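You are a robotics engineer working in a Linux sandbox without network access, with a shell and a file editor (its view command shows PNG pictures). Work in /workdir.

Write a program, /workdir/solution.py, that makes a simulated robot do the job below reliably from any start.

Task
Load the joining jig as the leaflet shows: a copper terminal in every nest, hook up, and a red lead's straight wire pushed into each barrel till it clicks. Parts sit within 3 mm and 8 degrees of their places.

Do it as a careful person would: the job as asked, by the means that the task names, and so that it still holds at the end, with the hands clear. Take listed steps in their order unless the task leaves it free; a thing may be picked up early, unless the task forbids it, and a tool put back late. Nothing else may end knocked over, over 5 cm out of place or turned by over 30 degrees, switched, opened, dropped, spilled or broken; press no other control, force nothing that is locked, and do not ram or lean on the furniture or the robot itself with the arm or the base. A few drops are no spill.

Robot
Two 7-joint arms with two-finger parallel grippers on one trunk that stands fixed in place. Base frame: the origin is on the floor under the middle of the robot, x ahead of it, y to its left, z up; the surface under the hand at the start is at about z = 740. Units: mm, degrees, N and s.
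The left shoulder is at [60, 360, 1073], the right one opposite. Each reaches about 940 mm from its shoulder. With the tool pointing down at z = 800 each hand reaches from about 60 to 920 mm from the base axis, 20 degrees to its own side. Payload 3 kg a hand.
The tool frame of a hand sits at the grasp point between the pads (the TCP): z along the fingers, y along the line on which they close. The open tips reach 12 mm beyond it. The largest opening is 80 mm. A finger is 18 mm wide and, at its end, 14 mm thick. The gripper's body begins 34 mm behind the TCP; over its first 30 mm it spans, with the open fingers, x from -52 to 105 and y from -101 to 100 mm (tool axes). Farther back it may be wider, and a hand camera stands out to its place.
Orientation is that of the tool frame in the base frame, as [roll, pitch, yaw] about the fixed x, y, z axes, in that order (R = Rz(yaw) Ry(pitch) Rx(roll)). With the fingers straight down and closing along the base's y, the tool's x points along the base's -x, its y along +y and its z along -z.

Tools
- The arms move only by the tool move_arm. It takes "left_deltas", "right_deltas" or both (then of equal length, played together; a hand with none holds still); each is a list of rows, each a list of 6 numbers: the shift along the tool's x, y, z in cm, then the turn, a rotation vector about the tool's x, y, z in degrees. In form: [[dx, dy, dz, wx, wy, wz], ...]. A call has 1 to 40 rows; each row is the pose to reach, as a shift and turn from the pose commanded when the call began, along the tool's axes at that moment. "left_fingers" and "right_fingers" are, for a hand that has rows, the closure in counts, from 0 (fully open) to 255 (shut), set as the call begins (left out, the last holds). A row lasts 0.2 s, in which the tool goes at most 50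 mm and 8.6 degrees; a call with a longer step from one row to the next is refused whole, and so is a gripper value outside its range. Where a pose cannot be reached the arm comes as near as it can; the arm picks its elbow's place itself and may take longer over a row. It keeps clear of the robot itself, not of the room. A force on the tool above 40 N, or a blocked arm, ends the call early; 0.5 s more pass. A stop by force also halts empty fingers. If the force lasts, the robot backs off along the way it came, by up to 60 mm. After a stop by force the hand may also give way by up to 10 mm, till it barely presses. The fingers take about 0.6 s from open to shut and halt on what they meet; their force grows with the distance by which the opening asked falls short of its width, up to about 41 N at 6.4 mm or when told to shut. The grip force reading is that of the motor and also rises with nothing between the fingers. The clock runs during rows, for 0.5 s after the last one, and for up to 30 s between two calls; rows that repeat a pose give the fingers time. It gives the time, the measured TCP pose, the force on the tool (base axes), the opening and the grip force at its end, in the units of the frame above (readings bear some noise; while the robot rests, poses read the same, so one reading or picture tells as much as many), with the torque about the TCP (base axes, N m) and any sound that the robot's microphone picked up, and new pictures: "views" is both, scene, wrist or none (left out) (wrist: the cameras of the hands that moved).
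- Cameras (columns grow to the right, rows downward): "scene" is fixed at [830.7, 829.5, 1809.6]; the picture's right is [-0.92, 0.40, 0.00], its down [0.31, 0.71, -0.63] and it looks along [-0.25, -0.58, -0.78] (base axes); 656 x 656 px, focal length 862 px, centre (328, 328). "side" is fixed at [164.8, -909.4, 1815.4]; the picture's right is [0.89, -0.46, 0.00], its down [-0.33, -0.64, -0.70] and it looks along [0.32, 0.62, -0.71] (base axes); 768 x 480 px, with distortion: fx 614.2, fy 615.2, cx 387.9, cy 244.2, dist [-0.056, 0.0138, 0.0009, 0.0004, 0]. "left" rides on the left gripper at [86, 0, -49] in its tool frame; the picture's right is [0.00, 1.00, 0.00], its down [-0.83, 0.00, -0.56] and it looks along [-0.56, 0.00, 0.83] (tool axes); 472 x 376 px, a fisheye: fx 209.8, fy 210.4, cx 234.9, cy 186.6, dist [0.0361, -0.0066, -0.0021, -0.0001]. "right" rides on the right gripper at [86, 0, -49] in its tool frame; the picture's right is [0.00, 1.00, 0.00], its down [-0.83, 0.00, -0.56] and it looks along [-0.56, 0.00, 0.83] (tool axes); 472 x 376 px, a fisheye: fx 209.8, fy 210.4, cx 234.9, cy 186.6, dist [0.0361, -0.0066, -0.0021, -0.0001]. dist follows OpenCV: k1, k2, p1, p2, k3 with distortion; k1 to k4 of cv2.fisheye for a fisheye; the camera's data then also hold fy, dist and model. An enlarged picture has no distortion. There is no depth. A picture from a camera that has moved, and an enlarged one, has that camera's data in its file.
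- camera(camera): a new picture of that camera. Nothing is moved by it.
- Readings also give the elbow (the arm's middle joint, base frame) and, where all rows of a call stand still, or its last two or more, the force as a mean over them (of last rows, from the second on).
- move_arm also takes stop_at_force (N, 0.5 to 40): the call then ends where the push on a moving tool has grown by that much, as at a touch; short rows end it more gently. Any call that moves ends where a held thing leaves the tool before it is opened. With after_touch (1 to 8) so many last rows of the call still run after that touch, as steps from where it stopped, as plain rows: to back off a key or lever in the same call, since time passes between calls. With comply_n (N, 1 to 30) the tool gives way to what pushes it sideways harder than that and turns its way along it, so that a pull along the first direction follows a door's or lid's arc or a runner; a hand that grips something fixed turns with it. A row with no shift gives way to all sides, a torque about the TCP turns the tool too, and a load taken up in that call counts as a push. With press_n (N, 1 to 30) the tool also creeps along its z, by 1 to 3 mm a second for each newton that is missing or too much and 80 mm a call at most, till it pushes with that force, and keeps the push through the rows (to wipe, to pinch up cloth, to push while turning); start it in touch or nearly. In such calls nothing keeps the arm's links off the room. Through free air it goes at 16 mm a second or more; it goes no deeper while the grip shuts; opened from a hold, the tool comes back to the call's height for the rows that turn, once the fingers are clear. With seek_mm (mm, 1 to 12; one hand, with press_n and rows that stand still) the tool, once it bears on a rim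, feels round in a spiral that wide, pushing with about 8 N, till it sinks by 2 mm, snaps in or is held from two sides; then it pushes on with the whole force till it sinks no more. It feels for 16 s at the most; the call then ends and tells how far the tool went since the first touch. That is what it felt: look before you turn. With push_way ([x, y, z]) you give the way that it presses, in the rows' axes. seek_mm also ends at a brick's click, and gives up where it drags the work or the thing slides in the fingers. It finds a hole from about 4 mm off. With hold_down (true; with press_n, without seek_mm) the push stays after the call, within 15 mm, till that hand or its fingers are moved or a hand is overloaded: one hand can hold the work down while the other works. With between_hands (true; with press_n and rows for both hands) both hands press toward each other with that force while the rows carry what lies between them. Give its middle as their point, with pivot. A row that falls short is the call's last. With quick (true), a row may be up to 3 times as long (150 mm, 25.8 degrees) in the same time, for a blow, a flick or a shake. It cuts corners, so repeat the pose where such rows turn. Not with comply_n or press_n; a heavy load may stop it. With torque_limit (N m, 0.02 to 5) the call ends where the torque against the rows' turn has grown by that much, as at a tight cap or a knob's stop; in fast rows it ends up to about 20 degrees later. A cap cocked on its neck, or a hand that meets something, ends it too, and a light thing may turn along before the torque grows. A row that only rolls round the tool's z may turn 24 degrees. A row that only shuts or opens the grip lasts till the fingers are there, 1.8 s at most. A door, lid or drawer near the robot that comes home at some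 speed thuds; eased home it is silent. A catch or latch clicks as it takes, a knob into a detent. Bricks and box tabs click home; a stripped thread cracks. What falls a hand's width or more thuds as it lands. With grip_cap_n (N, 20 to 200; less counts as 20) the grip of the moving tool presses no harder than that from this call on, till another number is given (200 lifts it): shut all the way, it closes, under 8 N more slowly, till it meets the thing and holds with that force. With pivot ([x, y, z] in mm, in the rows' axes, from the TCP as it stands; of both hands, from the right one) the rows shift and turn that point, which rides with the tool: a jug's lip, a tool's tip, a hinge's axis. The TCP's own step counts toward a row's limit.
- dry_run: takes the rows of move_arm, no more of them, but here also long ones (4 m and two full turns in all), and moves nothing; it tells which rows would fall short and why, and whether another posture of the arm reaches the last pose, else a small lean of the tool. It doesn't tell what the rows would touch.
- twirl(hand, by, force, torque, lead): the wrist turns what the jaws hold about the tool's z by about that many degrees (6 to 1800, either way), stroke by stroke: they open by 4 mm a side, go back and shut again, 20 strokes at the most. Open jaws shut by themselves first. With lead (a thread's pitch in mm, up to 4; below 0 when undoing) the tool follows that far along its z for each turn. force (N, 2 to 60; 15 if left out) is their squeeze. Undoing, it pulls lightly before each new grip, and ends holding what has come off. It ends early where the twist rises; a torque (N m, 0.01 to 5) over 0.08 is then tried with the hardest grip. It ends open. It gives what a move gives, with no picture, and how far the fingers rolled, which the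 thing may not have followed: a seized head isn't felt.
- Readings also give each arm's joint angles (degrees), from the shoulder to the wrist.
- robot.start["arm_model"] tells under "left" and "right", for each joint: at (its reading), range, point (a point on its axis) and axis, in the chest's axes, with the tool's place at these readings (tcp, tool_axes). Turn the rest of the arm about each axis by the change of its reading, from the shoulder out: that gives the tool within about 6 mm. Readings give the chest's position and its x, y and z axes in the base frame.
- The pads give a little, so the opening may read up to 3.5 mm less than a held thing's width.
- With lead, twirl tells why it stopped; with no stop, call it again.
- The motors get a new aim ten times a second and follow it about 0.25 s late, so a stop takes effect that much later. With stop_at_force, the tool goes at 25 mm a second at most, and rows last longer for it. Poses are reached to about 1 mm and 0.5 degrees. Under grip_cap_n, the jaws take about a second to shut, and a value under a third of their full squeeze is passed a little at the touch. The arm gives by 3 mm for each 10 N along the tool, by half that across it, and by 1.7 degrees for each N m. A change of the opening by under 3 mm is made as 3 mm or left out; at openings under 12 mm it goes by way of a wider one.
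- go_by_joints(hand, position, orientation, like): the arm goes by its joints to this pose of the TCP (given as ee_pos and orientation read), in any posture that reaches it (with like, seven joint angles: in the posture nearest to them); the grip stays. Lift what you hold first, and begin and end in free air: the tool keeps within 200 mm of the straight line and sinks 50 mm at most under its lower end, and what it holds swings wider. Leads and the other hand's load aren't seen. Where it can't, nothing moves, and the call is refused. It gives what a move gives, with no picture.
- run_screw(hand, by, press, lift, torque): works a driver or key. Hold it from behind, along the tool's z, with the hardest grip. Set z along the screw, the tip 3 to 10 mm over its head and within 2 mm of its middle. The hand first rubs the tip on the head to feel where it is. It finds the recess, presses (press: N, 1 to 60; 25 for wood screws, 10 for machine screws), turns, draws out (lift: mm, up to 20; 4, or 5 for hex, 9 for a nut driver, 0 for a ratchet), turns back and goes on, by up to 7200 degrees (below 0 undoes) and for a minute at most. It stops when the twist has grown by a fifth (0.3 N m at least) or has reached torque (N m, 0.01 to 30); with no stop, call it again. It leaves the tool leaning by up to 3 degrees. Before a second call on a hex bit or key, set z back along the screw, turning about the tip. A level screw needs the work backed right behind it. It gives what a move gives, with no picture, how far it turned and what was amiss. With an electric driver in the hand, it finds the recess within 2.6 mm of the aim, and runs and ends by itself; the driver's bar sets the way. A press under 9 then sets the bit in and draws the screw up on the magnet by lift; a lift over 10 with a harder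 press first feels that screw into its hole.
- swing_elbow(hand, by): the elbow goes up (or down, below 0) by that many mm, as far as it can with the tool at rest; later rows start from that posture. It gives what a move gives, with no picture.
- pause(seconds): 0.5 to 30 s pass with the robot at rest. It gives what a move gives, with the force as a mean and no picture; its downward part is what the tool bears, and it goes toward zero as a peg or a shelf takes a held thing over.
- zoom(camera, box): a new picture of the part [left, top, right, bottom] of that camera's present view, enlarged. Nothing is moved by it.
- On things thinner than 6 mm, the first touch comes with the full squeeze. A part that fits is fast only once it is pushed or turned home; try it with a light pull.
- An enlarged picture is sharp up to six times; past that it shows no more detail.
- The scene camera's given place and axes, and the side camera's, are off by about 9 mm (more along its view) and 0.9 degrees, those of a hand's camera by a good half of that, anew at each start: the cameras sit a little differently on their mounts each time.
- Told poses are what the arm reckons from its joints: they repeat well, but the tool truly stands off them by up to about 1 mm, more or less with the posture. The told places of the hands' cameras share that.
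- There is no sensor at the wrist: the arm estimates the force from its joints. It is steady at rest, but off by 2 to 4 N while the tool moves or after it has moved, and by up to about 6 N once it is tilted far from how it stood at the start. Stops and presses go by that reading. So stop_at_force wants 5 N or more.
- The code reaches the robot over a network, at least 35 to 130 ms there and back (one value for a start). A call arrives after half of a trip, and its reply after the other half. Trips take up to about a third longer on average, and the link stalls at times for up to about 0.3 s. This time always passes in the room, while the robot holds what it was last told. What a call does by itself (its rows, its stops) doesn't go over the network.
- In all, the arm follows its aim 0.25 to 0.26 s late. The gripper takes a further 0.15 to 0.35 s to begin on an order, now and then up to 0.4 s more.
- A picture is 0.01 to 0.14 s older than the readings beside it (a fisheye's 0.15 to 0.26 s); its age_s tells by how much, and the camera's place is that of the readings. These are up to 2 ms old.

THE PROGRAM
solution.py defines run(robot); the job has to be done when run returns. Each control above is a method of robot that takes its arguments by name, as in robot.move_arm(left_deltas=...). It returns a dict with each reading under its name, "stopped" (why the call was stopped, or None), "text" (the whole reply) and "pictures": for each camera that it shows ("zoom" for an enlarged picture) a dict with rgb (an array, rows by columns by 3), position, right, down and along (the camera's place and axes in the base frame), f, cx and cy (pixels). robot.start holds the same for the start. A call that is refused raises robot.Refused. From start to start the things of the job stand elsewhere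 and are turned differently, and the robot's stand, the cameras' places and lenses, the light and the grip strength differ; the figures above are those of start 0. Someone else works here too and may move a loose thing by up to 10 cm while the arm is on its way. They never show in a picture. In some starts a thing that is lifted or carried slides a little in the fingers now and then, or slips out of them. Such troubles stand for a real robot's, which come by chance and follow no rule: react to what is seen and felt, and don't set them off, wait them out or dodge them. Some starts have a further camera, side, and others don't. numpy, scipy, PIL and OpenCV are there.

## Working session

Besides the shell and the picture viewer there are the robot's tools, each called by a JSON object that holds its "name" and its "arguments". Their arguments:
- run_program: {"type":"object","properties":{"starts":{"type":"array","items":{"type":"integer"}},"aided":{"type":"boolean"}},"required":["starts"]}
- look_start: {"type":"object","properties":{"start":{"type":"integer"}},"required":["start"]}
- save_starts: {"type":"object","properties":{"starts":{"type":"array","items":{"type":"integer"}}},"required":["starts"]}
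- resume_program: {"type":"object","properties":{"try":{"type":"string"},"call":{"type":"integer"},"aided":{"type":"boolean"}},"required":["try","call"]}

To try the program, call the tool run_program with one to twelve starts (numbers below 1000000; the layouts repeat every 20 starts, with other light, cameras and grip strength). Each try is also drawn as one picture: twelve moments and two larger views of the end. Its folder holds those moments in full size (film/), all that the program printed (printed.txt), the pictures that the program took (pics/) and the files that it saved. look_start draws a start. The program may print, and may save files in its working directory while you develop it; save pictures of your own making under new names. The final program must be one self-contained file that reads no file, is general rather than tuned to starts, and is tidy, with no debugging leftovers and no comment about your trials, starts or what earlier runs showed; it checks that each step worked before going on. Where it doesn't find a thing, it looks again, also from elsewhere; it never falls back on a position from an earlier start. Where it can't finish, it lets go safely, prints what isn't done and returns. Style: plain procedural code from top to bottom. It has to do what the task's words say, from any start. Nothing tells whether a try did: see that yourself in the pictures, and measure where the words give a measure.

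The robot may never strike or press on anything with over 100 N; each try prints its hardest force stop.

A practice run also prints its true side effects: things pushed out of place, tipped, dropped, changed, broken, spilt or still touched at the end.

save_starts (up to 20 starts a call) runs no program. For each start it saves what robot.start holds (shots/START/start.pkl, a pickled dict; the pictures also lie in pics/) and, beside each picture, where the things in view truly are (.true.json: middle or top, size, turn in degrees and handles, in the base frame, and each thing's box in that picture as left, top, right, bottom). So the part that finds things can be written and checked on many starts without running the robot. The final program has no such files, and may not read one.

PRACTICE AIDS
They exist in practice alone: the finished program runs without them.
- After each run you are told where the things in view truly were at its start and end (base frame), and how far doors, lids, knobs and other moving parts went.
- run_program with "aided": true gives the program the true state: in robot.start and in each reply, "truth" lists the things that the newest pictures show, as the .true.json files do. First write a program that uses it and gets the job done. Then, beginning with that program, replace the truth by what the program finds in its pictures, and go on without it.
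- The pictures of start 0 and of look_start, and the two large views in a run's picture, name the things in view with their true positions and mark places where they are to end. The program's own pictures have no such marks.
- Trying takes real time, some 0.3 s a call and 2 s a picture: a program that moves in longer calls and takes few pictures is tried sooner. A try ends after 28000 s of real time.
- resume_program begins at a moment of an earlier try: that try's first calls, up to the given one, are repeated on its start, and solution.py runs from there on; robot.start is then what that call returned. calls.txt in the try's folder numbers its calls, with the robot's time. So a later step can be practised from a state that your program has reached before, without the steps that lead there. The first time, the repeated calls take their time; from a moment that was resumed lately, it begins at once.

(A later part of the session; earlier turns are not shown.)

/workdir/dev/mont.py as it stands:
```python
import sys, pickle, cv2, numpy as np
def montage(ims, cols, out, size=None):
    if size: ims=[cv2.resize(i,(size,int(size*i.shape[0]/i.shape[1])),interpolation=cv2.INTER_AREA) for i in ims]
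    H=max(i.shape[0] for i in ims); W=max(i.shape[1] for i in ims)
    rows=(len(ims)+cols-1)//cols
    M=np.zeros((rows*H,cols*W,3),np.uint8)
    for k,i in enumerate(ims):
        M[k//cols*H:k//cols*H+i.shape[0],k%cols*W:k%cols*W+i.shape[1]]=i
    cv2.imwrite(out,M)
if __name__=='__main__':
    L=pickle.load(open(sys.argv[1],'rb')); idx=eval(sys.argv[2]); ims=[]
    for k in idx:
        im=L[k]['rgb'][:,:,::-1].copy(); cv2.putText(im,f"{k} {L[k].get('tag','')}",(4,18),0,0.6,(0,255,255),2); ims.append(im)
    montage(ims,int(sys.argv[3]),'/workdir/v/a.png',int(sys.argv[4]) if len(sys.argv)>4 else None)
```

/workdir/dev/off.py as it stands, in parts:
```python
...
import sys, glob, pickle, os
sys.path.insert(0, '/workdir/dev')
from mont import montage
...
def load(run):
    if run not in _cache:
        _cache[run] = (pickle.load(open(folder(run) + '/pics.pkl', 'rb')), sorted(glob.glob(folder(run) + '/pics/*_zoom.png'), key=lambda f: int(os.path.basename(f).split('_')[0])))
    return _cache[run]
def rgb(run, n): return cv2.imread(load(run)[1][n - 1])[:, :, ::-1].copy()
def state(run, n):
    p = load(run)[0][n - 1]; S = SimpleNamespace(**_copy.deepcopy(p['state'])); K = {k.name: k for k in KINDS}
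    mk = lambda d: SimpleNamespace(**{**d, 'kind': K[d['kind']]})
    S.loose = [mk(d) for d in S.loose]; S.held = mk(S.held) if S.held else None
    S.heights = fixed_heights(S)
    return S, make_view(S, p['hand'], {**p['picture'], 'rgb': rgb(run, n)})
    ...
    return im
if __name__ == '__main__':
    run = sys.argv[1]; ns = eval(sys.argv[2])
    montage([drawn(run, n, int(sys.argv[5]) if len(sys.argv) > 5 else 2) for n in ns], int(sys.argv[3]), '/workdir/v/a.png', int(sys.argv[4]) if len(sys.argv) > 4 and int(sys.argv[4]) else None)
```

```bash
cd /workdir && grep -v '^  #' runs/012_start0/log.txt | sed -n '1,30p' | cut -c1-150; n=$(grep -n 'REAR 3 fresh' runs/012_start0/log.txt | cut -d: -f1); sed -n "$n,$((n+22))p" runs/012_start0/log.txt | cut -c1-190; n=$(grep -n 'PLAN terminal 8' runs/012_start0/log.txt | head -1| cut -d: -f1);  sed -n "$n,\$p" runs/012_start0/log.txt | grep -v 'picture\|n=[0-9][0-9]' | cut -c1-200 | grep -v "^  #.* l n=" | tail -105
```

```text
find_jig 0.93 [586.7 -26.1 749.4   0.1  -0.   -0. ] 0.72
mount left [  0.     0.24  -0.23   0.     0.    -0.01 586.79 -26.1  749.85   0.08  -0.    -0.  ] misfit 0.0
sight [-0.46  2.61 -3.8   0.03 -0.61 -0.43] [0.94, 0.95, 0.94, 0.94]
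mount left [  0.02  -0.77  -3.98   0.34   0.31   0.55 581.37 -22.37 747.54   0.    -0.01   0.  ] misfit 0.9
sight [ 0.81  4.2  -0.46 -0.23 -0.05 -0.38] [0.95, 0.69, 0.95, 0.95]
mount left [  2.28  -3.53  -6.35   0.28   0.43   0.39 578.33 -19.61 748.06   0.02  -0.03  -0.02] misfit 1.4
sight [-0.09 -0.22 -0.27  0.17 -0.09  0.07] [0.88, 0.88, 0.37, 0.39]
mount left [  2.56  -3.66  -6.51   0.33   0.35   0.36 578.22 -19.69 748.07   0.01  -0.05  -0.01] misfit 2.3
sight [-0.03 -0.44 -0.06 -0.2  -0.21  0.12] [0.88, 0.88, 0.88, 0.88]
mount left [  2.32  -3.57  -6.43   0.16   0.48   0.42 578.48 -19.64 747.89   0.16  -0.07   0.01] misfit 1.9
sight [ 0.44  0.84 -0.65  0.17 -0.15  0.16] [0.96, 0.96, 0.95, 0.95]
mount left [  2.39  -3.69  -6.23   0.2    0.43   0.45 578.49 -19.58 747.45   0.14  -0.07   0.02] misfit 2.4
mount left [  2.38  -2.32  -8.14   0.21   0.43   0.44 578.4  -19.6  749.83   0.13  -0.07   0.03] misfit 2.5
sight [ 0.05  0.09  0.34  0.05 -0.09  0.01] [0.94, 0.94]
sight [ 0.06 -0.08 -0.05 -0.18 -0.01 -0.29] [0.95, 0.95]
sight [-0.04 -0.08 -0.01  0.11 -0.    0.06] [0.88, 0.88]
sight [-0.66 -0.4  -0.11 -0.17 -0.1   0.03] [0.88, 0.88]
sight [ 0.48  0.74 -0.57  0.13 -0.12  0.13] [0.95, 0.95]
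mount left [  2.39  -2.32  -8.14   0.22   0.43   0.44 578.4  -19.6  749.83   0.13  -0.08   0.03] misfit 2.5
find_easel 0.9 [ 806.  -110.   739.8   -4.5    0.     0. ]
find_jig 0.93 [587.6 -22.2 750.9   0.3  -0.   -0.4] 0.67
mount right [  0.    -0.36   0.35   0.07   0.07   0.02 587.45 -21.52 750.22   0.29  -0.    -0.  ] misfit 0.3
sight [-1.82  0.4  -3.89 -0.06 -0.73 -0.45] [0.93, 0.72, 0.93, 0.93]
mount right [  0.09  -1.08  -3.97   0.18   0.41   0.7  580.3  -19.72 748.19   0.36  -0.01  -0.01] misfit 1.0
sight [-1.22 -3.35 -0.2   0.16  0.08  0.42] [0.96, 0.95, 0.96, 0.96]
mount right [  0.07  -4.33  -6.53   0.28   0.27   0.44 577.2  -20.27 748.9    0.27  -0.02   0.01] misfit 1.9
sight [ 1.1   0.21 -0.41 -0.17 -0.08 -0.05] [0.86, 0.86, 0.5, 0.48]
mount right [  0.74  -4.67  -6.23   0.56   0.14   0.41 578.29 -20.07 748.37  -0.1   -0.04   0.  ] misfit 2.1
sight [ 0.31 -0.45 -0.01  0.03 -0.22 -0.06] [0.88, 0.88, 0.88, 0.88]
mount right [  0.76  -4.04  -6.84   0.54   0.16   0.48 578.21 -20.1  749.05  -0.06  -0.05  -0.01] misfit 1.8
REAR 3 fresh pic 62 [ 596.2 -273.5  746.4  -46.9   -0.4    1.6] 0.94 
  #161 t=181 r n=8 to [ 595.8 -273.5  785.7  -48.2   -0.     0. ] err [ 0.6  0.2 -0.2 -0.1 -0.2  0.1] F [0.7, 1.3, -0.6] w 24.8 0.0 J [-109  -56  120  122   70   50   14] {'right_fingers': 1
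  #162 picture 63
sight_part lead [ 0.54  0.1   0.09  0.87 -0.19  2.67] roll 7.3 0.93 0.97
  #163 t=182 r n=2 to [ 596.2 -273.8  772.8  -47.3   -0.     0. ] err [-0.5  0.2 -0.3 -0.1 -0.1  0.2] F [-0.1, 0.1, 1.4] w 24.8 0.1 J [-110  -57  121  121   71   49   13]  
  #164 t=183 r n=4 to [ 596.2 -273.8  755.8  -47.3   -0.     0. ] err [-0.4  0.4 -0.3  0.  -0.1  0.1] F [1.2, 0.9, 1.1] w 24.8 0.1 J [-111  -58  123  120   73   48   12] {'stop_at_force': 9}
  #165 t=184 r n=1 to [ 596.2 -273.8  755.8  -47.3   -0.     0. ] err [-0.4  0.4 -0.2  0.  -0.2  0.1] F [1.3, 0.9, 1.0] w 11.8 40.8 J [-111  -58  123  120   73   48   12] {'right_fingers': 2
  #166 t=187 r n=11 to [452.7  41.1 794.5  -0.    0.1  -7. ] err [-0.6  0.4 -0.2  0.1  0.1  0.1] F [2.1, -1.5, 0.5] w 11.8 41.2 J [-77 -53 123 116  54  51  14]  
  #167 picture 64
held lead [-0.45  0.08  0.41  0.07 -0.23 -0.18] 0.9
held tight lead [ 0.15  0.07  0.01  0.   -0.06  0.  ] 0.89
  #168 t=188 r n=2 to [452.7  41.1 762.5  -0.    0.1  -7. ] err [ 0.2 -0.   0.  -0.   0.2  0.1] F [0.4, 1.8, 1.9] w 11.8 41.0 J [-80 -56 126 115  57  48  13]  
  #169 t=190 r n=6 to [452.7  41.1 751.5  -0.    0.1  -7. ] err [-0.  -0.6  4.4  0.   0.1  0.1] F [0.7, 0.3, 1.1] w 11.8 40.8 J [-80 -57 127 114  57  48  12] {'stop_at_force': 6} STOP stoppe
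  #170 t=191 r n=1 to [452.7  41.1 755.9  -0.    0.1  -7. ] err [ 0.  -0.  -0.   0.   0.1  0.1] F [1.0, 0.0, 0.6] w 24.8 0.1 J [-80 -57 127 114  57  48  12] {'right_fingers': 177} 
  #171 t=192 r n=4 to [452.7  41.1 785.9  -0.    0.1  -7. ] err [ 0.4  0.2 -0.7  0.   0.1  0.1] F [0.7, -1.4, -1.6] w 24.8 0.1 J [-78 -54 124 116  55  50  13]  
  #172 picture 65
sight_part lead [ -0.04   0.96   0.05  -0.58  -0.02 -13.08] roll -13.1 0.88 0.92
  hover roll [453.2  41.  746.3  -0.6  -0.  -13.1]
  #173 t=194 r n=8 to [417.   41.3 812.5  -0.6 -30.    0. ] err [-0.   0.5 -0.1  0.1 -0.  -0. ] F [0.1, 3.3, 1.3] w 59.8 0.1 J [-59 -55 124 132  70  14  14] {'right_fingers': 64} 
  #174 picture 66
REAR 3 relayed pic 66 [455.3  42.1 746.4   0.4  -0.3  -6.9] 0.89 
  #175 t=197 r n=8 to [453.2  42.2 787.7  -0.6  -0.   -7. ] err [ 0.1  0.   0.2  0.1 -0.  -0.3] F [0.7, 1.8, -0.6] w 24.8 0.2 J [-78 -55 123 115  55  51  14] {'right_fingers': 177} 
  #176 picture 67
sight_part terminal [ 2.1  -0.01  0.08  0.63 -0.19 -0.  ] roll -0.1 1.0 0.91
held terminal [-0.71 -0.09 -0.74  0.07 -1.34  0.05] 0.91
held tight terminal [-1.65 -0.06 -0.    0.01 -0.    0.  ] 0.91
local_jig 8 [-1.01 -0.63  0.09 -0.07  0.11 -0.19] 0.94
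local_jig 8 [-0.73 -0.36  0.11 -0.1   0.15 -0.11] 0.96
sits terminal 8 [-0.25  0.24 -0.23  0.8   0.23 -1.09] 0.85 0.89
PLAN lead 8 right [ 671. -450.  746.   -5.   -0.    3.] direct {'point': (0, 0, 0), 'turn': 0, 'pitch': 0, 'roll': 0, 'opening': 24.5}
sight_part lead [ 0.27 -0.35  0.05 -0.09 -0.1  -3.87] roll -0.5 0.86 0.92
  #235 t=275 r n=2 to [ 671.7 -450.   773.3   -4.8   -0.     0. ] err [ 0.3  0.1  0.2  0.2 -0.2 -0. ] F [-0.4, -0.7, 1.1] w 24.8 0.0 J [-41  46  33 108 -39  38  21]  
  #236 t=277 r n=4 to [ 671.7 -450.   756.3   -4.8   -0.     0. ] err [ 0.2  0.3  0.   0.2 -0.2 -0. ] F [1.1, 0.4, 1.8] w 24.8 0.0 J [-40  48  32 107 -40  36  22] {'stop_at_force': 9} 
  #237 t=278 r n=1 to [ 671.7 -450.   756.3   -4.8   -0.     0. ] err [ 0.2  0.3  0.1  0.2 -0.2 -0. ] F [1.1, 0.2, 2.1] w 11.7 41.0 J [-40  48  32 107 -40  36  22] {'right_fingers': 255} 
held lead [-0.76  0.37  0.02 -0.04  1.96  0.03] 0.83
held tight lead [ 0.05  0.37  0.   -0.    0.01 -0.02] 0.86
local_jig 8 [-0.04 -0.56  0.26 -0.17 -0.03  0.04] 0.92
  #240 t=282 r n=2 to [ 544.  -181.   773.7   -0.2    0.1    0.6] err [-0.1  0.6 -0.1 -0.1  0.1 -0.1] F [0.0, -0.6, 0.1] w 11.7 40.9 J [-21  36  37 129 -46  28  52]  
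  #241 t=284 r n=4 to [ 544.  -181.   766.    -0.2    0.1    0.6] err [ 0.7  0.5  0.5 -0.1  0.  -0.1] F [-0.8, 0.3, 1.7] w 11.7 40.5 J [-20  37  36 129 -47  28  53] {'stop_at_force': 9} 
  #242 t=286 r n=7 to [ 559.  -181.   766.4   -0.2    0.1    0.6] err [ 0.1  0.3  0.1 -0.1  0.  -0.1] F [-1.0, 0.1, 0.2] w 11.7 41.2 J [-20  38  36 126 -46  29  51] {'stop_at_force': 14} 
  #243 t=287 r n=4 to [ 563.5 -181.   766.4   -0.2    0.1    0.6] err [-2.6  0.5  0.1 -0.1  0.2 -0.2] F [-6.7, -1.6, 3.4] w 11.7 40.6 J [-20  39  36 126 -46  30  51]  
push 1.5 -1.11 5.7 False
  #244 t=288 r n=2 to [ 565.  -181.   766.4   -0.2    0.1    0.6] err [-3.9  0.5  0.1 -0.   0.5 -0.1] F [-11.5, -0.7, 4.6] w 11.7 40.8 J [-20  39  36 125 -45  30  51]  
push 3.0 -0.91 10.5 False
  #245 t=289 r n=2 to [ 566.5 -181.   766.4   -0.2    0.1    0.6] err [-4.3  0.7 -0.2  0.1  0.1  0. ] F [-11.8, -0.4, 2.9] w 11.7 40.9 J [-20  39  35 126 -46  30  51]   heard: snap
push 4.5 0.19 10.8 True
  #246 t=290 r n=3 to [ 562.5 -181.   766.4   -0.2    0.1    0.6] err [-0.3  0.6 -0.2  0.1 -0.   0.1] F [-3.7, 0.4, 1.0] w 11.7 40.8 J [-20  39  35 126 -46  29  51]  
  #247 t=291 r n=1 to [ 562.5 -181.   766.4   -0.2    0.1    0.6] err [ 0.5  0.1 -0.3 -0.  -0.   0.1] F [-0.7, 0.2, -0.6] w 21.8 0.0 J [-20  39  35 126 -46  29  51] {'right_fingers': 188} 
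  #248 t=293 r n=4 to [ 562.5 -181.   796.4   -0.2    0.1    0.6] err [-0.1  0.5  0.4  0.1 -0.   0.1] F [0.0, 2.5, 0.7] w 21.8 0.1 J [-23  34  39 127 -42  31  48]  
local_jig 8 [-0.15 -0.1   0.1  -0.04  0.02 -0.07] 0.96
sits lead 8 [-0.88 -0.1   0.25  0.08  0.74 -3.29] 0.95 0.91
  #250 t=295 r n=6 to [ 525.7 -180.1  822.6   -0.   -30.     0. ] err [-0.5 -0.   0.   0.1 -0.  -0. ] F [-0.1, 2.5, 2.1] w 59.7 0.0 J [ -24   25   40  138 -113   21  117] {'right_fingers': 64} 
REAR seated 8 pic 86 [ 563.2 -179.3  756.5    0.3   -0.1    2.5] 0.84 
PLAN terminal 7 left [786. 226. 745. -26.   0.   0.] direct {'point': (9.6, 0, 4.5), 'turn': 0, 'pitch': 0, 'roll': 0, 'opening': 24.5}
sight_part terminal [ 0.    0.11  0.04 -0.34 -0.11 -0.07] roll 0.1 1.0 0.91
held terminal [ 1.8  -0.21 -0.72  0.08 -1.87 -0.15] 0.91
held tight terminal [ 0.82 -0.17  0.    0.01 -0.01 -0.02] 0.9
local_jig 7 [-0.75  0.08 -0.79 -0.09  0.07  0.06] 0.94
local_jig 7 [-0.36 -0.45 -0.25 -0.05  0.15 -0.01] 0.96
sits terminal 7 [-0.12  0.14 -0.29 -0.59 -0.72 -0.38] 0.79 0.9
PLAN lead 7 right [ 677. -339.  746.  -18.   -0.    3.] direct {'point': (0, 0, 0), 'turn': 0, 'pitch': 0, 'roll': 0, 'opening': 24.5}
sight_part lead [-0.51 -0.61  0.1   0.71 -0.21 -4.38] roll -1.7 0.97 0.95
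  #268 t=324 r n=2 to [ 676.3 -339.1  773.3  -17.1   -0.     0. ] err [ 0.4 -0.1  0.5 -0.1 -0.2 -0. ] F [0.7, -0.7, 1.6] w 24.8 0.1 J [ -1  39   2 111  -3  30  21]  
  #269 t=325 r n=4 to [ 676.3 -339.1  756.3  -17.1   -0.     0. ] err [ 0.5 -0.5  0.9 -0.2 -0.2  0. ] F [-1.2, 0.6, 1.0] w 24.8 0.1 J [  0  41   2 110  -3  29  21] {'stop_at_force': 9} 
  #270 t=326 r n=2 to [ 676.3 -339.1  755.8  -17.1   -0.     0. ] err [ 0.4 -0.6  0.2 -0.2 -0.2  0. ] F [-0.4, -0.2, 2.5] w 24.8 0.0 J [  0  41   2 110  -3  29  21] {'stop_at_force': 9} 
  #271 t=328 r n=1 to [ 676.3 -339.1  755.8  -17.1   -0.     0. ] err [-0.5  0.7  0.3 -0.2 -0.2  0. ] F [1.0, -0.6, 1.3] w 11.7 41.1 J [  0  41   2 110  -3  29  21] {'right_fingers': 255} 
held lead [-0.93  0.15  0.21  0.04  0.73 -0.03] 0.82
held tight lead [-0.48  0.12  0.    0.    0.   -0.  ] 0.83
local_jig 7 [-0.27 -0.53 -0.16 -0.05 -0.04  0.08] 0.9
  #274 t=333 r n=3 to [ 543.7 -141.   772.9   -0.1    0.2    1.7] err [ 0.1  0.2  0.  -0.  -0.2 -0.2] F [0.7, 0.7, 1.0] w 11.7 40.2 J [ 14  30   9 130  -9  21  30]  
  #275 t=334 r n=4 to [ 543.7 -141.   765.2   -0.1    0.2    1.7] err [ 0.   0.4  1.1 -0.  -0.2 -0.2] F [-0.3, 0.7, 4.3] w 11.7 41.3 J [ 14  31   9 129  -9  20  30] {'stop_at_force': 9} 
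  #276 t=336 r n=7 to [ 558.7 -141.   766.    -0.1    0.2    1.7] err [ 0.1  0.2  0.1 -0.1 -0.2 -0.2] F [0.9, -0.3, 0.7] w 11.7 41.4 J [ 13  32   9 126  -9  21  30] {'stop_at_force': 14} 
  #277 t=337 r n=4 to [ 563.2 -141.   766.    -0.1    0.2    1.7] err [-2.4  0.1  0.3 -0.  -0.   0.1] F [-6.5, -0.3, 1.4] w 11.7 41.3 J [ 13  32   9 126  -9  22  29]  
push 1.5 -0.88 7.4 False
  #278 t=338 r n=2 to [ 564.7 -141.   766.    -0.1    0.2    1.7] err [-3.7  0.1  0.4  0.1  0.1  0.1] F [-10.7, 0.6, 3.0] w 11.7 41.1 J [ 13  32  10 126  -9  22  29]  
push 3.0 -0.68 11.6 False
  #279 t=340 r n=3 to [ 566.2 -141.   766.    -0.1    0.2    1.7] err [-4.5  0.6  0.   0.1  0.2  0.1] F [-12.2, 0.7, 4.7] w 11.7 41.1 J [ 13  33  10 126  -9  22  29]   heard: snap
push 4.5 0.02 13.1 True
  #280 t=341 r n=3 to [ 562.  -141.   766.    -0.1    0.2    1.7] err [-0.4  0.3  0.1 -0.  -0.2  0.2] F [-0.4, 0.5, 0.8] w 11.7 41.5 J [ 13  32   9 126  -9  22  29]  
  #281 t=342 r n=1 to [ 562.  -141.   766.    -0.1    0.2    1.7] err [-0.3  0.3  0.1 -0.  -0.2  0.2] F [-0.2, 0.5, 1.0] w 21.8 0.0 J [ 13  32   9 126  -9  21  29] {'right_fingers': 188} 
  #282 t=343 r n=4 to [ 562.  -141.   796.    -0.1    0.2    1.7] err [-0.2  0.2 -0.  -0.  -0.2  0.2] F [0.1, 0.3, -1.1] w 21.8 0.0 J [ 12  28  10 127  -8  24  28]  
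local_jig 7 [-0.07  0.21 -0.06  0.02 -0.06  0.01] 0.96
sits lead 7 [-0.77 -0.12  0.23  0.01  0.6  -2.67] 0.95 0.91
  #284 t=345 r n=6 to [ 525.7 -140.1  822.6   -0.   -30.     0. ] err [ 0.3  0.5  0.1 -0.2 -0.2  0.2] F [1.0, 1.5, 1.5] w 59.7 0.1 J [ 74  32 -49 146 -26 -16  62] {'right_fingers': 64} 
REAR seated 7 pic 93 [ 563.5 -140.   756.5    0.1   -0.     2.8] 0.79 
PLAN terminal 6 left [686. 323. 745. -23.  -0.   0.] direct {'point': (9.6, 0, 4.5), 'turn': 0, 'pitch': 0, 'roll': 0, 'opening': 24.5}
sight_part terminal [ 1.35  0.3   0.06 -0.27 -0.17 -0.07] roll 0.1 1.0 0.91
held terminal [-0.31 -0.18 -0.33  0.17 -1.48 -0.05] 0.94
held tight terminal [-0.74 -0.17  0.    0.02 -0.02  0.  ] 0.93
local_jig 6 [0.16 0.21 0.15 0.   0.01 0.04] 0.93
local_jig 6 [-0.01 -0.17 -0.49 -0.04  0.13  0.01] 0.95
sits terminal 6 [-0.18  0.14 -0.19 -0.96 -0.89  0.97] 0.83 0.9
PLAN lead 6 right [ 690. -211.  746.   -7.   -0.   -0.] direct {'point': (0, 0, 0), 'turn': 0, 'pitch': 0, 'roll': 0, 'opening': 24.5}
sight_part lead [-1.4  -1.2   0.09  1.54 -0.19 -1.19] roll -1.6 0.93 0.95
  #302 t=372 r n=2 to [ 688.5 -212.1  773.3   -5.7   -0.     0. ] err [ 0.3 -0.2  0.7 -0.2 -0.2 -0.1] F [1.5, 0.9, 0.7] w 24.8 0.1 J [ 150  -58 -131  100  -57   50   51]  
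  #303 t=374 r n=4 to [ 688.5 -212.1  756.3   -5.7   -0.     0. ] err [ 0.4 -0.3  0.2 -0.2 -0.2 -0.1] F [0.6, 1.0, 0.0] w 24.8 0.0 J [ 150  -61 -131   99  -60   50   52] {'stop_at_force': 9} 
  #304 t=375 r n=1 to [ 688.5 -212.1  756.3   -5.7   -0.     0. ] err [ 0.3 -0.3  0.3 -0.2 -0.2 -0.1] F [0.6, 0.9, 0.1] w 11.7 41.1 J [ 150  -61 -131   99  -60   50   52] {'right_fingers': 255} 
held lead [0.65 0.14 0.14 0.01 1.43 0.06] 0.83
held tight lead [ 1.33  0.13  0.    0.01  0.01 -0.01] 0.83
local_jig 6 [-0.1  -0.84 -0.1  -0.05 -0.06  0.09] 0.91
  #307 t=379 r n=3 to [ 542.8 -101.2  773.4   -0.1    0.2    1.5] err [ 0.7  0.1  0.5 -0.1 -0.1  0.2] F [1.8, -0.7, 1.8] w 11.7 40.9 J [ 151  -52 -126  121  -65   43   69]  
  #308 t=381 r n=4 to [ 542.8 -101.2  765.7   -0.1    0.2    1.5] err [ 0.   0.7  1.  -0.1 -0.1  0.2] F [-0.1, 0.2, 4.0] w 11.7 41.2 J [ 152  -53 -127  121  -66   43   69] {'stop_at_force': 9} 
  #309 t=383 r n=7 to [ 557.8 -101.3  766.4   -0.1    0.2    1.5] err [-0.6 -0.2  0.8 -0.1 -0.1  0.1] F [-1.0, 2.4, 0.3] w 11.7 40.8 J [ 152  -54 -127  118  -65   44   68] {'stop_at_force': 14} 
  #310 t=384 r n=5 to [ 562.3 -101.3  766.4   -0.1    0.2    1.5] err [-2.   0.5  0.4 -0.   0.1  0.1] F [-6.3, -0.8, 1.8] w 11.7 41.4 J [ 152  -55 -127  117  -65   44   67]   heard: snap
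push 1.5 -0.49 5.3 True
  #311 t=385 r n=2 to [ 560.6 -101.3  766.4   -0.1    0.2    1.5] err [-0.3  0.5  0.4 -0.1  0.   0.2] F [-2.5, 0.0, 0.9] w 11.7 41.1 J [ 152  -55 -127  118  -65   44   67]  
  #312 t=386 r n=1 to [ 560.6 -101.3  766.4   -0.1    0.2    1.5] err [ 0.5 -0.   0.5 -0.1  0.   0.2] F [0.5, -0.8, -0.5] w 21.8 0.1 J [ 152  -55 -127  117  -65   44   67] {'right_fingers': 188} 
  #313 t=388 r n=4 to [ 560.6 -101.3  796.4   -0.1    0.2    1.5] err [ 0.2 -0.3 -0.  -0.1  0.   0.2] F [-0.2, -0.1, 0.6] w 21.8 0.1 J [ 150  -51 -124  119  -61   46   65]  
local_jig 6 [-0.19  0.08 -0.14  0.01 -0.04  0.01] 0.96
sits lead 6 [-0.91 -0.3   0.24 -0.    0.85 -3.42] 0.93 0.89
  #315 t=390 r n=6 to [ 525.7 -100.1  822.6   -0.   -30.     0. ] err [ 0.1  0.4  0.3 -0.2 -0.2  0.2] F [-0.1, 0.8, 0.1] w 59.7 0.1 J [ 144  -44 -117  134 -110   44  109] {'right_fingers': 64} 
REAR seated 6 pic 100 [ 563.1 -100.2  756.5    0.2   -0.1    2.5] 0.83 
  #317 t=392 r n=8 to [ 561.9 -179.1  791.9   -0.    -0.    -5. ] err [-0.2  0.  -0.1  0.  -0.  -0.1] F [-0.3, -0.1, 1.3] w 20.7 0.0 J [ 137  -56 -116  122  -73   57   66] {'right_fingers': 188} 
  #319 t=396 r n=1 to [ 561.9 -179.1  766.9   -0.    -0.    -5. ] err [ 0.3  0.2  0.1  0.  -0.  -0.1] F [0.9, 0.8, 1.6] w 11.8 41.0 J [ 139  -59 -119  121  -75   56   67] {'right_fingers': 255} 
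  #320 t=397 r n=4 to [ 561.9 -180.9  766.9   -0.    -0.     5. ] err [ 0.1 -0.   0.4 -0.2 -0.1  0. ] F [-0.9, -1.3, -0.9] w 11.8 40.6 J [ 133  -62 -118  123  -76   48   64]  
twist moment [-0.16, 0.2, -0.25]
  #322 t=398 r n=1 to [ 561.9 -180.9  766.9   -0.    -0.     5. ] err [ 0.1 -0.1  0.4  0.  -0.1 -0. ] F [0.5, 0.3, -1.1] w 20.8 0.1 J [ 133  -62 -118  123  -76   48   63] {'right_fingers': 188} 
  #323 t=399 r n=2 to [ 561.9 -180.9  791.9   -0.    -0.     5. ] err [ 0.1 -0.2 -0.3  0.  -0.1 -0. ] F [1.1, -0.1, -0.5] w 20.8 0.0 J [ 131  -60 -115  125  -73   50   62]  
  #324 t=401 r n=8 to [ 525.7 -180.1  822.6   -0.   -30.     0. ] err [ 0.1  0.1  0.4  0.  -0.4  0.4] F [1.3, 0.9, 1.1] w 59.8 0.0 J [ 129  -44 -114  140 -116   41  105] {'right_fingers': 64} 
REAR twisted 8 10 pic 102 [ 562.3 -179.6  756.5   -0.3   -0.2    3.3] 0.86 
  #326 t=404 r n=8 to [ 561.9 -140.9  791.9   -0.    -0.     5. ] err [ 0.1  0.4 -0.2  0.1 -0.1 -0.1] F [0.3, -0.5, 1.6] w 20.8 0.0 J [ 137  -61 -116  122  -72   50   65] {'right_fingers': 188} 
  #328 t=407 r n=1 to [ 561.9 -140.9  766.9   -0.    -0.     5. ] err [ 0.4  0.2  0.1  0.1 -0.1 -0.1] F [-0.6, 1.0, 1.3] w 11.8 40.8 J [ 139  -63 -119  121  -75   48   66] {'right_fingers': 255} 
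  #329 t=409 r n=4 to [ 561.9 -139.1  766.9   -0.    -0.    -5. ] err [ 0.2 -0.   0.7  0.3 -0.2 -0. ] F [1.6, 1.2, 1.5] w 11.8 41.4 J [ 145  -59 -120  118  -74   56   70]  
twist moment [0.11, 0.32, -0.22]
  #331 t=410 r n=1 to [ 561.9 -139.1  766.9   -0.    -0.    -5. ] err [ 0.3 -0.2  0.6 -0.3 -0.2  0.1] F [1.4, 0.4, -0.3] w 20.8 0.0 J [ 145  -59 -120  118  -74   56   70] {'right_fingers': 188} 
  #332 t=411 r n=2 to [ 561.9 -139.1  791.9   -0.    -0.    -5. ] err [-0.1 -0.1 -0.2 -0.3 -0.2  0.1] F [0.5, -0.1, -2.1] w 20.8 0.0 J [ 143  -57 -117  119  -72   58   69]  
  #333 t=413 r n=8 to [ 525.7 -140.1  822.6   -0.   -30.     0. ] err [-0.4 -0.5  0.4 -0.2 -0.1  0. ] F [1.5, 1.5, 0.5] w 59.8 0.2 J [ 137  -44 -116  138 -112   43  107] {'right_fingers': 64} 
REAR twisted 7 -10 pic 104 [ 562.8 -141.1  756.5    0.6   -0.2    5.6] 0.86 
```

```bash
cd /workdir && cat > dev/tails.py <<'E'
import sys; sys.path.insert(0,'/workdir/dev')
from off import *
def crop(run,n,last=1,size=390,half=22):
    S,view=state(run,n); f=load(run)[0][n-1]['fits']
    px=f[-1][0].astype(float); c=(px.min(0)+px.max(0))/2; h=max((px.max(0)-px.min(0)).max()/2+8,30)
    k=size/2/h; M=np.c_[k*np.eye(2),size/2-k*c]
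    im=cv2.warpAffine(rgb(run,n)[:,:,::-1],M,(size,size),flags=cv2.INTER_CUBIC)
    for q in (px*k+M[:,2]): cv2.circle(im,(int(q[0]),int(q[1])),1,(0,255,255),-1)
    cv2.putText(im,f'{n}',(4,16),0,0.5,(255,255,255),1)
    return im
if __name__=='__main__':
    montage([crop(sys.argv[1],n) for n in eval(sys.argv[2])],4,'/workdir/v/a.png')
E
python3 dev/tails.py 12_0 "[63,62,65,66,35,37,34,38,85,86,54,56]"; python3 - <<'E'
import sys; sys.path.insert(0,'/workdir/dev')
from off import *
for n in (62,66,70,86): 
    t=load('12_0')[0][n-1]['truth']; print(n, type(t), str(t)[:900])
E
```

```text
62 <class 'list'> [{'name': 'large copper terminal', 'centre': [430.0, 199.0, 747.0], 'size': [12.0, 14.0, 41.0], 'yaw': -109.0, 'tilt': 90, 'foot_top_z': [740.0, 754.0]}, {'name': 'large copper terminal', 'centre': [498.0, 250.0, 747.0], 'size': [12.0, 14.0, 41.0], 'yaw': -108.0, 'tilt': 90, 'foot_top_z': [740.0, 754.0]}, {'name': 'large copper terminal', 'centre': [534.0, 368.0, 747.0], 'size': [12.0, 14.0, 41.0], 'yaw': -46.0, 'tilt': 90, 'foot_top_z': [740.0, 754.0]}, {'name': 'large copper terminal', 'centre': [572.0, 225.0, 747.0], 'size': [12.0, 14.0, 41.0], 'yaw': -101.0, 'tilt': 90, 'foot_top_z': [740.0, 754.0]}, {'name': 'large copper terminal', 'centre': [539.0, 304.0, 747.0], 'size': [12.0, 14.0, 41.0], 'yaw': -111.0, 'tilt': 90, 'foot_top_z': [740.0, 754.0]}, {'name': 'large copper terminal', 'centre': [649.0, 262.0, 747.0], 'size': [12.0, 14.0, 41.0], 'yaw': -61.0, 'tilt': 90, 'foot_top_z': 
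66 <class 'list'> [{'name': 'large copper terminal', 'centre': [430.0, 199.0, 747.0], 'size': [12.0, 14.0, 41.0], 'yaw': -109.0, 'tilt': 90, 'foot_top_z': [740.0, 754.0]}, {'name': 'large copper terminal', 'centre': [498.0, 250.0, 747.0], 'size': [12.0, 14.0, 41.0], 'yaw': -108.0, 'tilt': 90, 'foot_top_z': [740.0, 754.0]}, {'name': 'large copper terminal', 'centre': [534.0, 368.0, 747.0], 'size': [12.0, 14.0, 41.0], 'yaw': -46.0, 'tilt': 90, 'foot_top_z': [740.0, 754.0]}, {'name': 'large copper terminal', 'centre': [572.0, 225.0, 747.0], 'size': [12.0, 14.0, 41.0], 'yaw': -101.0, 'tilt': 90, 'foot_top_z': [740.0, 754.0]}, {'name': 'large copper terminal', 'centre': [539.0, 304.0, 747.0], 'size': [12.0, 14.0, 41.0], 'yaw': -111.0, 'tilt': 90, 'foot_top_z': [740.0, 754.0]}, {'name': 'large copper terminal', 'centre': [649.0, 262.0, 747.0], 'size': [12.0, 14.0, 41.0], 'yaw': -61.0, 'tilt': 90, 'foot_top_z': 
70 <class 'list'> [{'name': 'large copper terminal', 'centre': [430.0, 199.0, 747.0], 'size': [12.0, 14.0, 41.0], 'yaw': -109.0, 'tilt': 90, 'foot_top_z': [740.0, 754.0]}, {'name': 'large copper terminal', 'centre': [498.0, 250.0, 747.0], 'size': [12.0, 14.0, 41.0], 'yaw': -108.0, 'tilt': 90, 'foot_top_z': [740.0, 754.0]}, {'name': 'large copper terminal', 'centre': [534.0, 368.0, 747.0], 'size': [12.0, 14.0, 41.0], 'yaw': -46.0, 'tilt': 90, 'foot_top_z': [740.0, 754.0]}, {'name': 'large copper terminal', 'centre': [572.0, 225.0, 747.0], 'size': [12.0, 14.0, 41.0], 'yaw': -101.0, 'tilt': 90, 'foot_top_z': [740.0, 754.0]}, {'name': 'large copper terminal', 'centre': [539.0, 304.0, 747.0], 'size': [12.0, 14.0, 41.0], 'yaw': -111.0, 'tilt': 90, 'foot_top_z': [740.0, 754.0]}, {'name': 'large copper terminal', 'centre': [649.0, 262.0, 747.0], 'size': [12.0, 14.0, 41.0], 'yaw':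 -61.0, 'tilt': 90, 'foot_top_z': 
86 <class 'list'> [{'name': 'large copper terminal', 'centre': [430.0, 199.0, 747.0], 'size': [12.0, 14.0, 41.0], 'yaw': -109.0, 'tilt': 90, 'foot_top_z': [740.0, 754.0]}, {'name': 'large copper terminal', 'centre': [498.0, 250.0, 747.0], 'size': [12.0, 14.0, 41.0], 'yaw': -108.0, 'tilt': 90, 'foot_top_z': [740.0, 754.0]}, {'name': 'large copper terminal', 'centre': [534.0, 368.0, 747.0], 'size': [12.0, 14.0, 41.0], 'yaw': -46.0, 'tilt': 90, 'foot_top_z': [740.0, 754.0]}, {'name': 'large copper terminal', 'centre': [572.0, 225.0, 747.0], 'size': [12.0, 14.0, 41.0], 'yaw': -101.0, 'tilt': 90, 'foot_top_z': [740.0, 754.0]}, {'name': 'large copper terminal', 'centre': [539.0, 304.0, 747.0], 'size': [12.0, 14.0, 41.0], 'yaw': -111.0, 'tilt': 90, 'foot_top_z': [740.0, 754.0]}, {'name': 'large copper terminal', 'centre': [649.0, 262.0, 747.0], 'size': [12.0, 14.0, 41.0], 'yaw': -61.0, 'tilt': 90, 'foot_top_z': 
```

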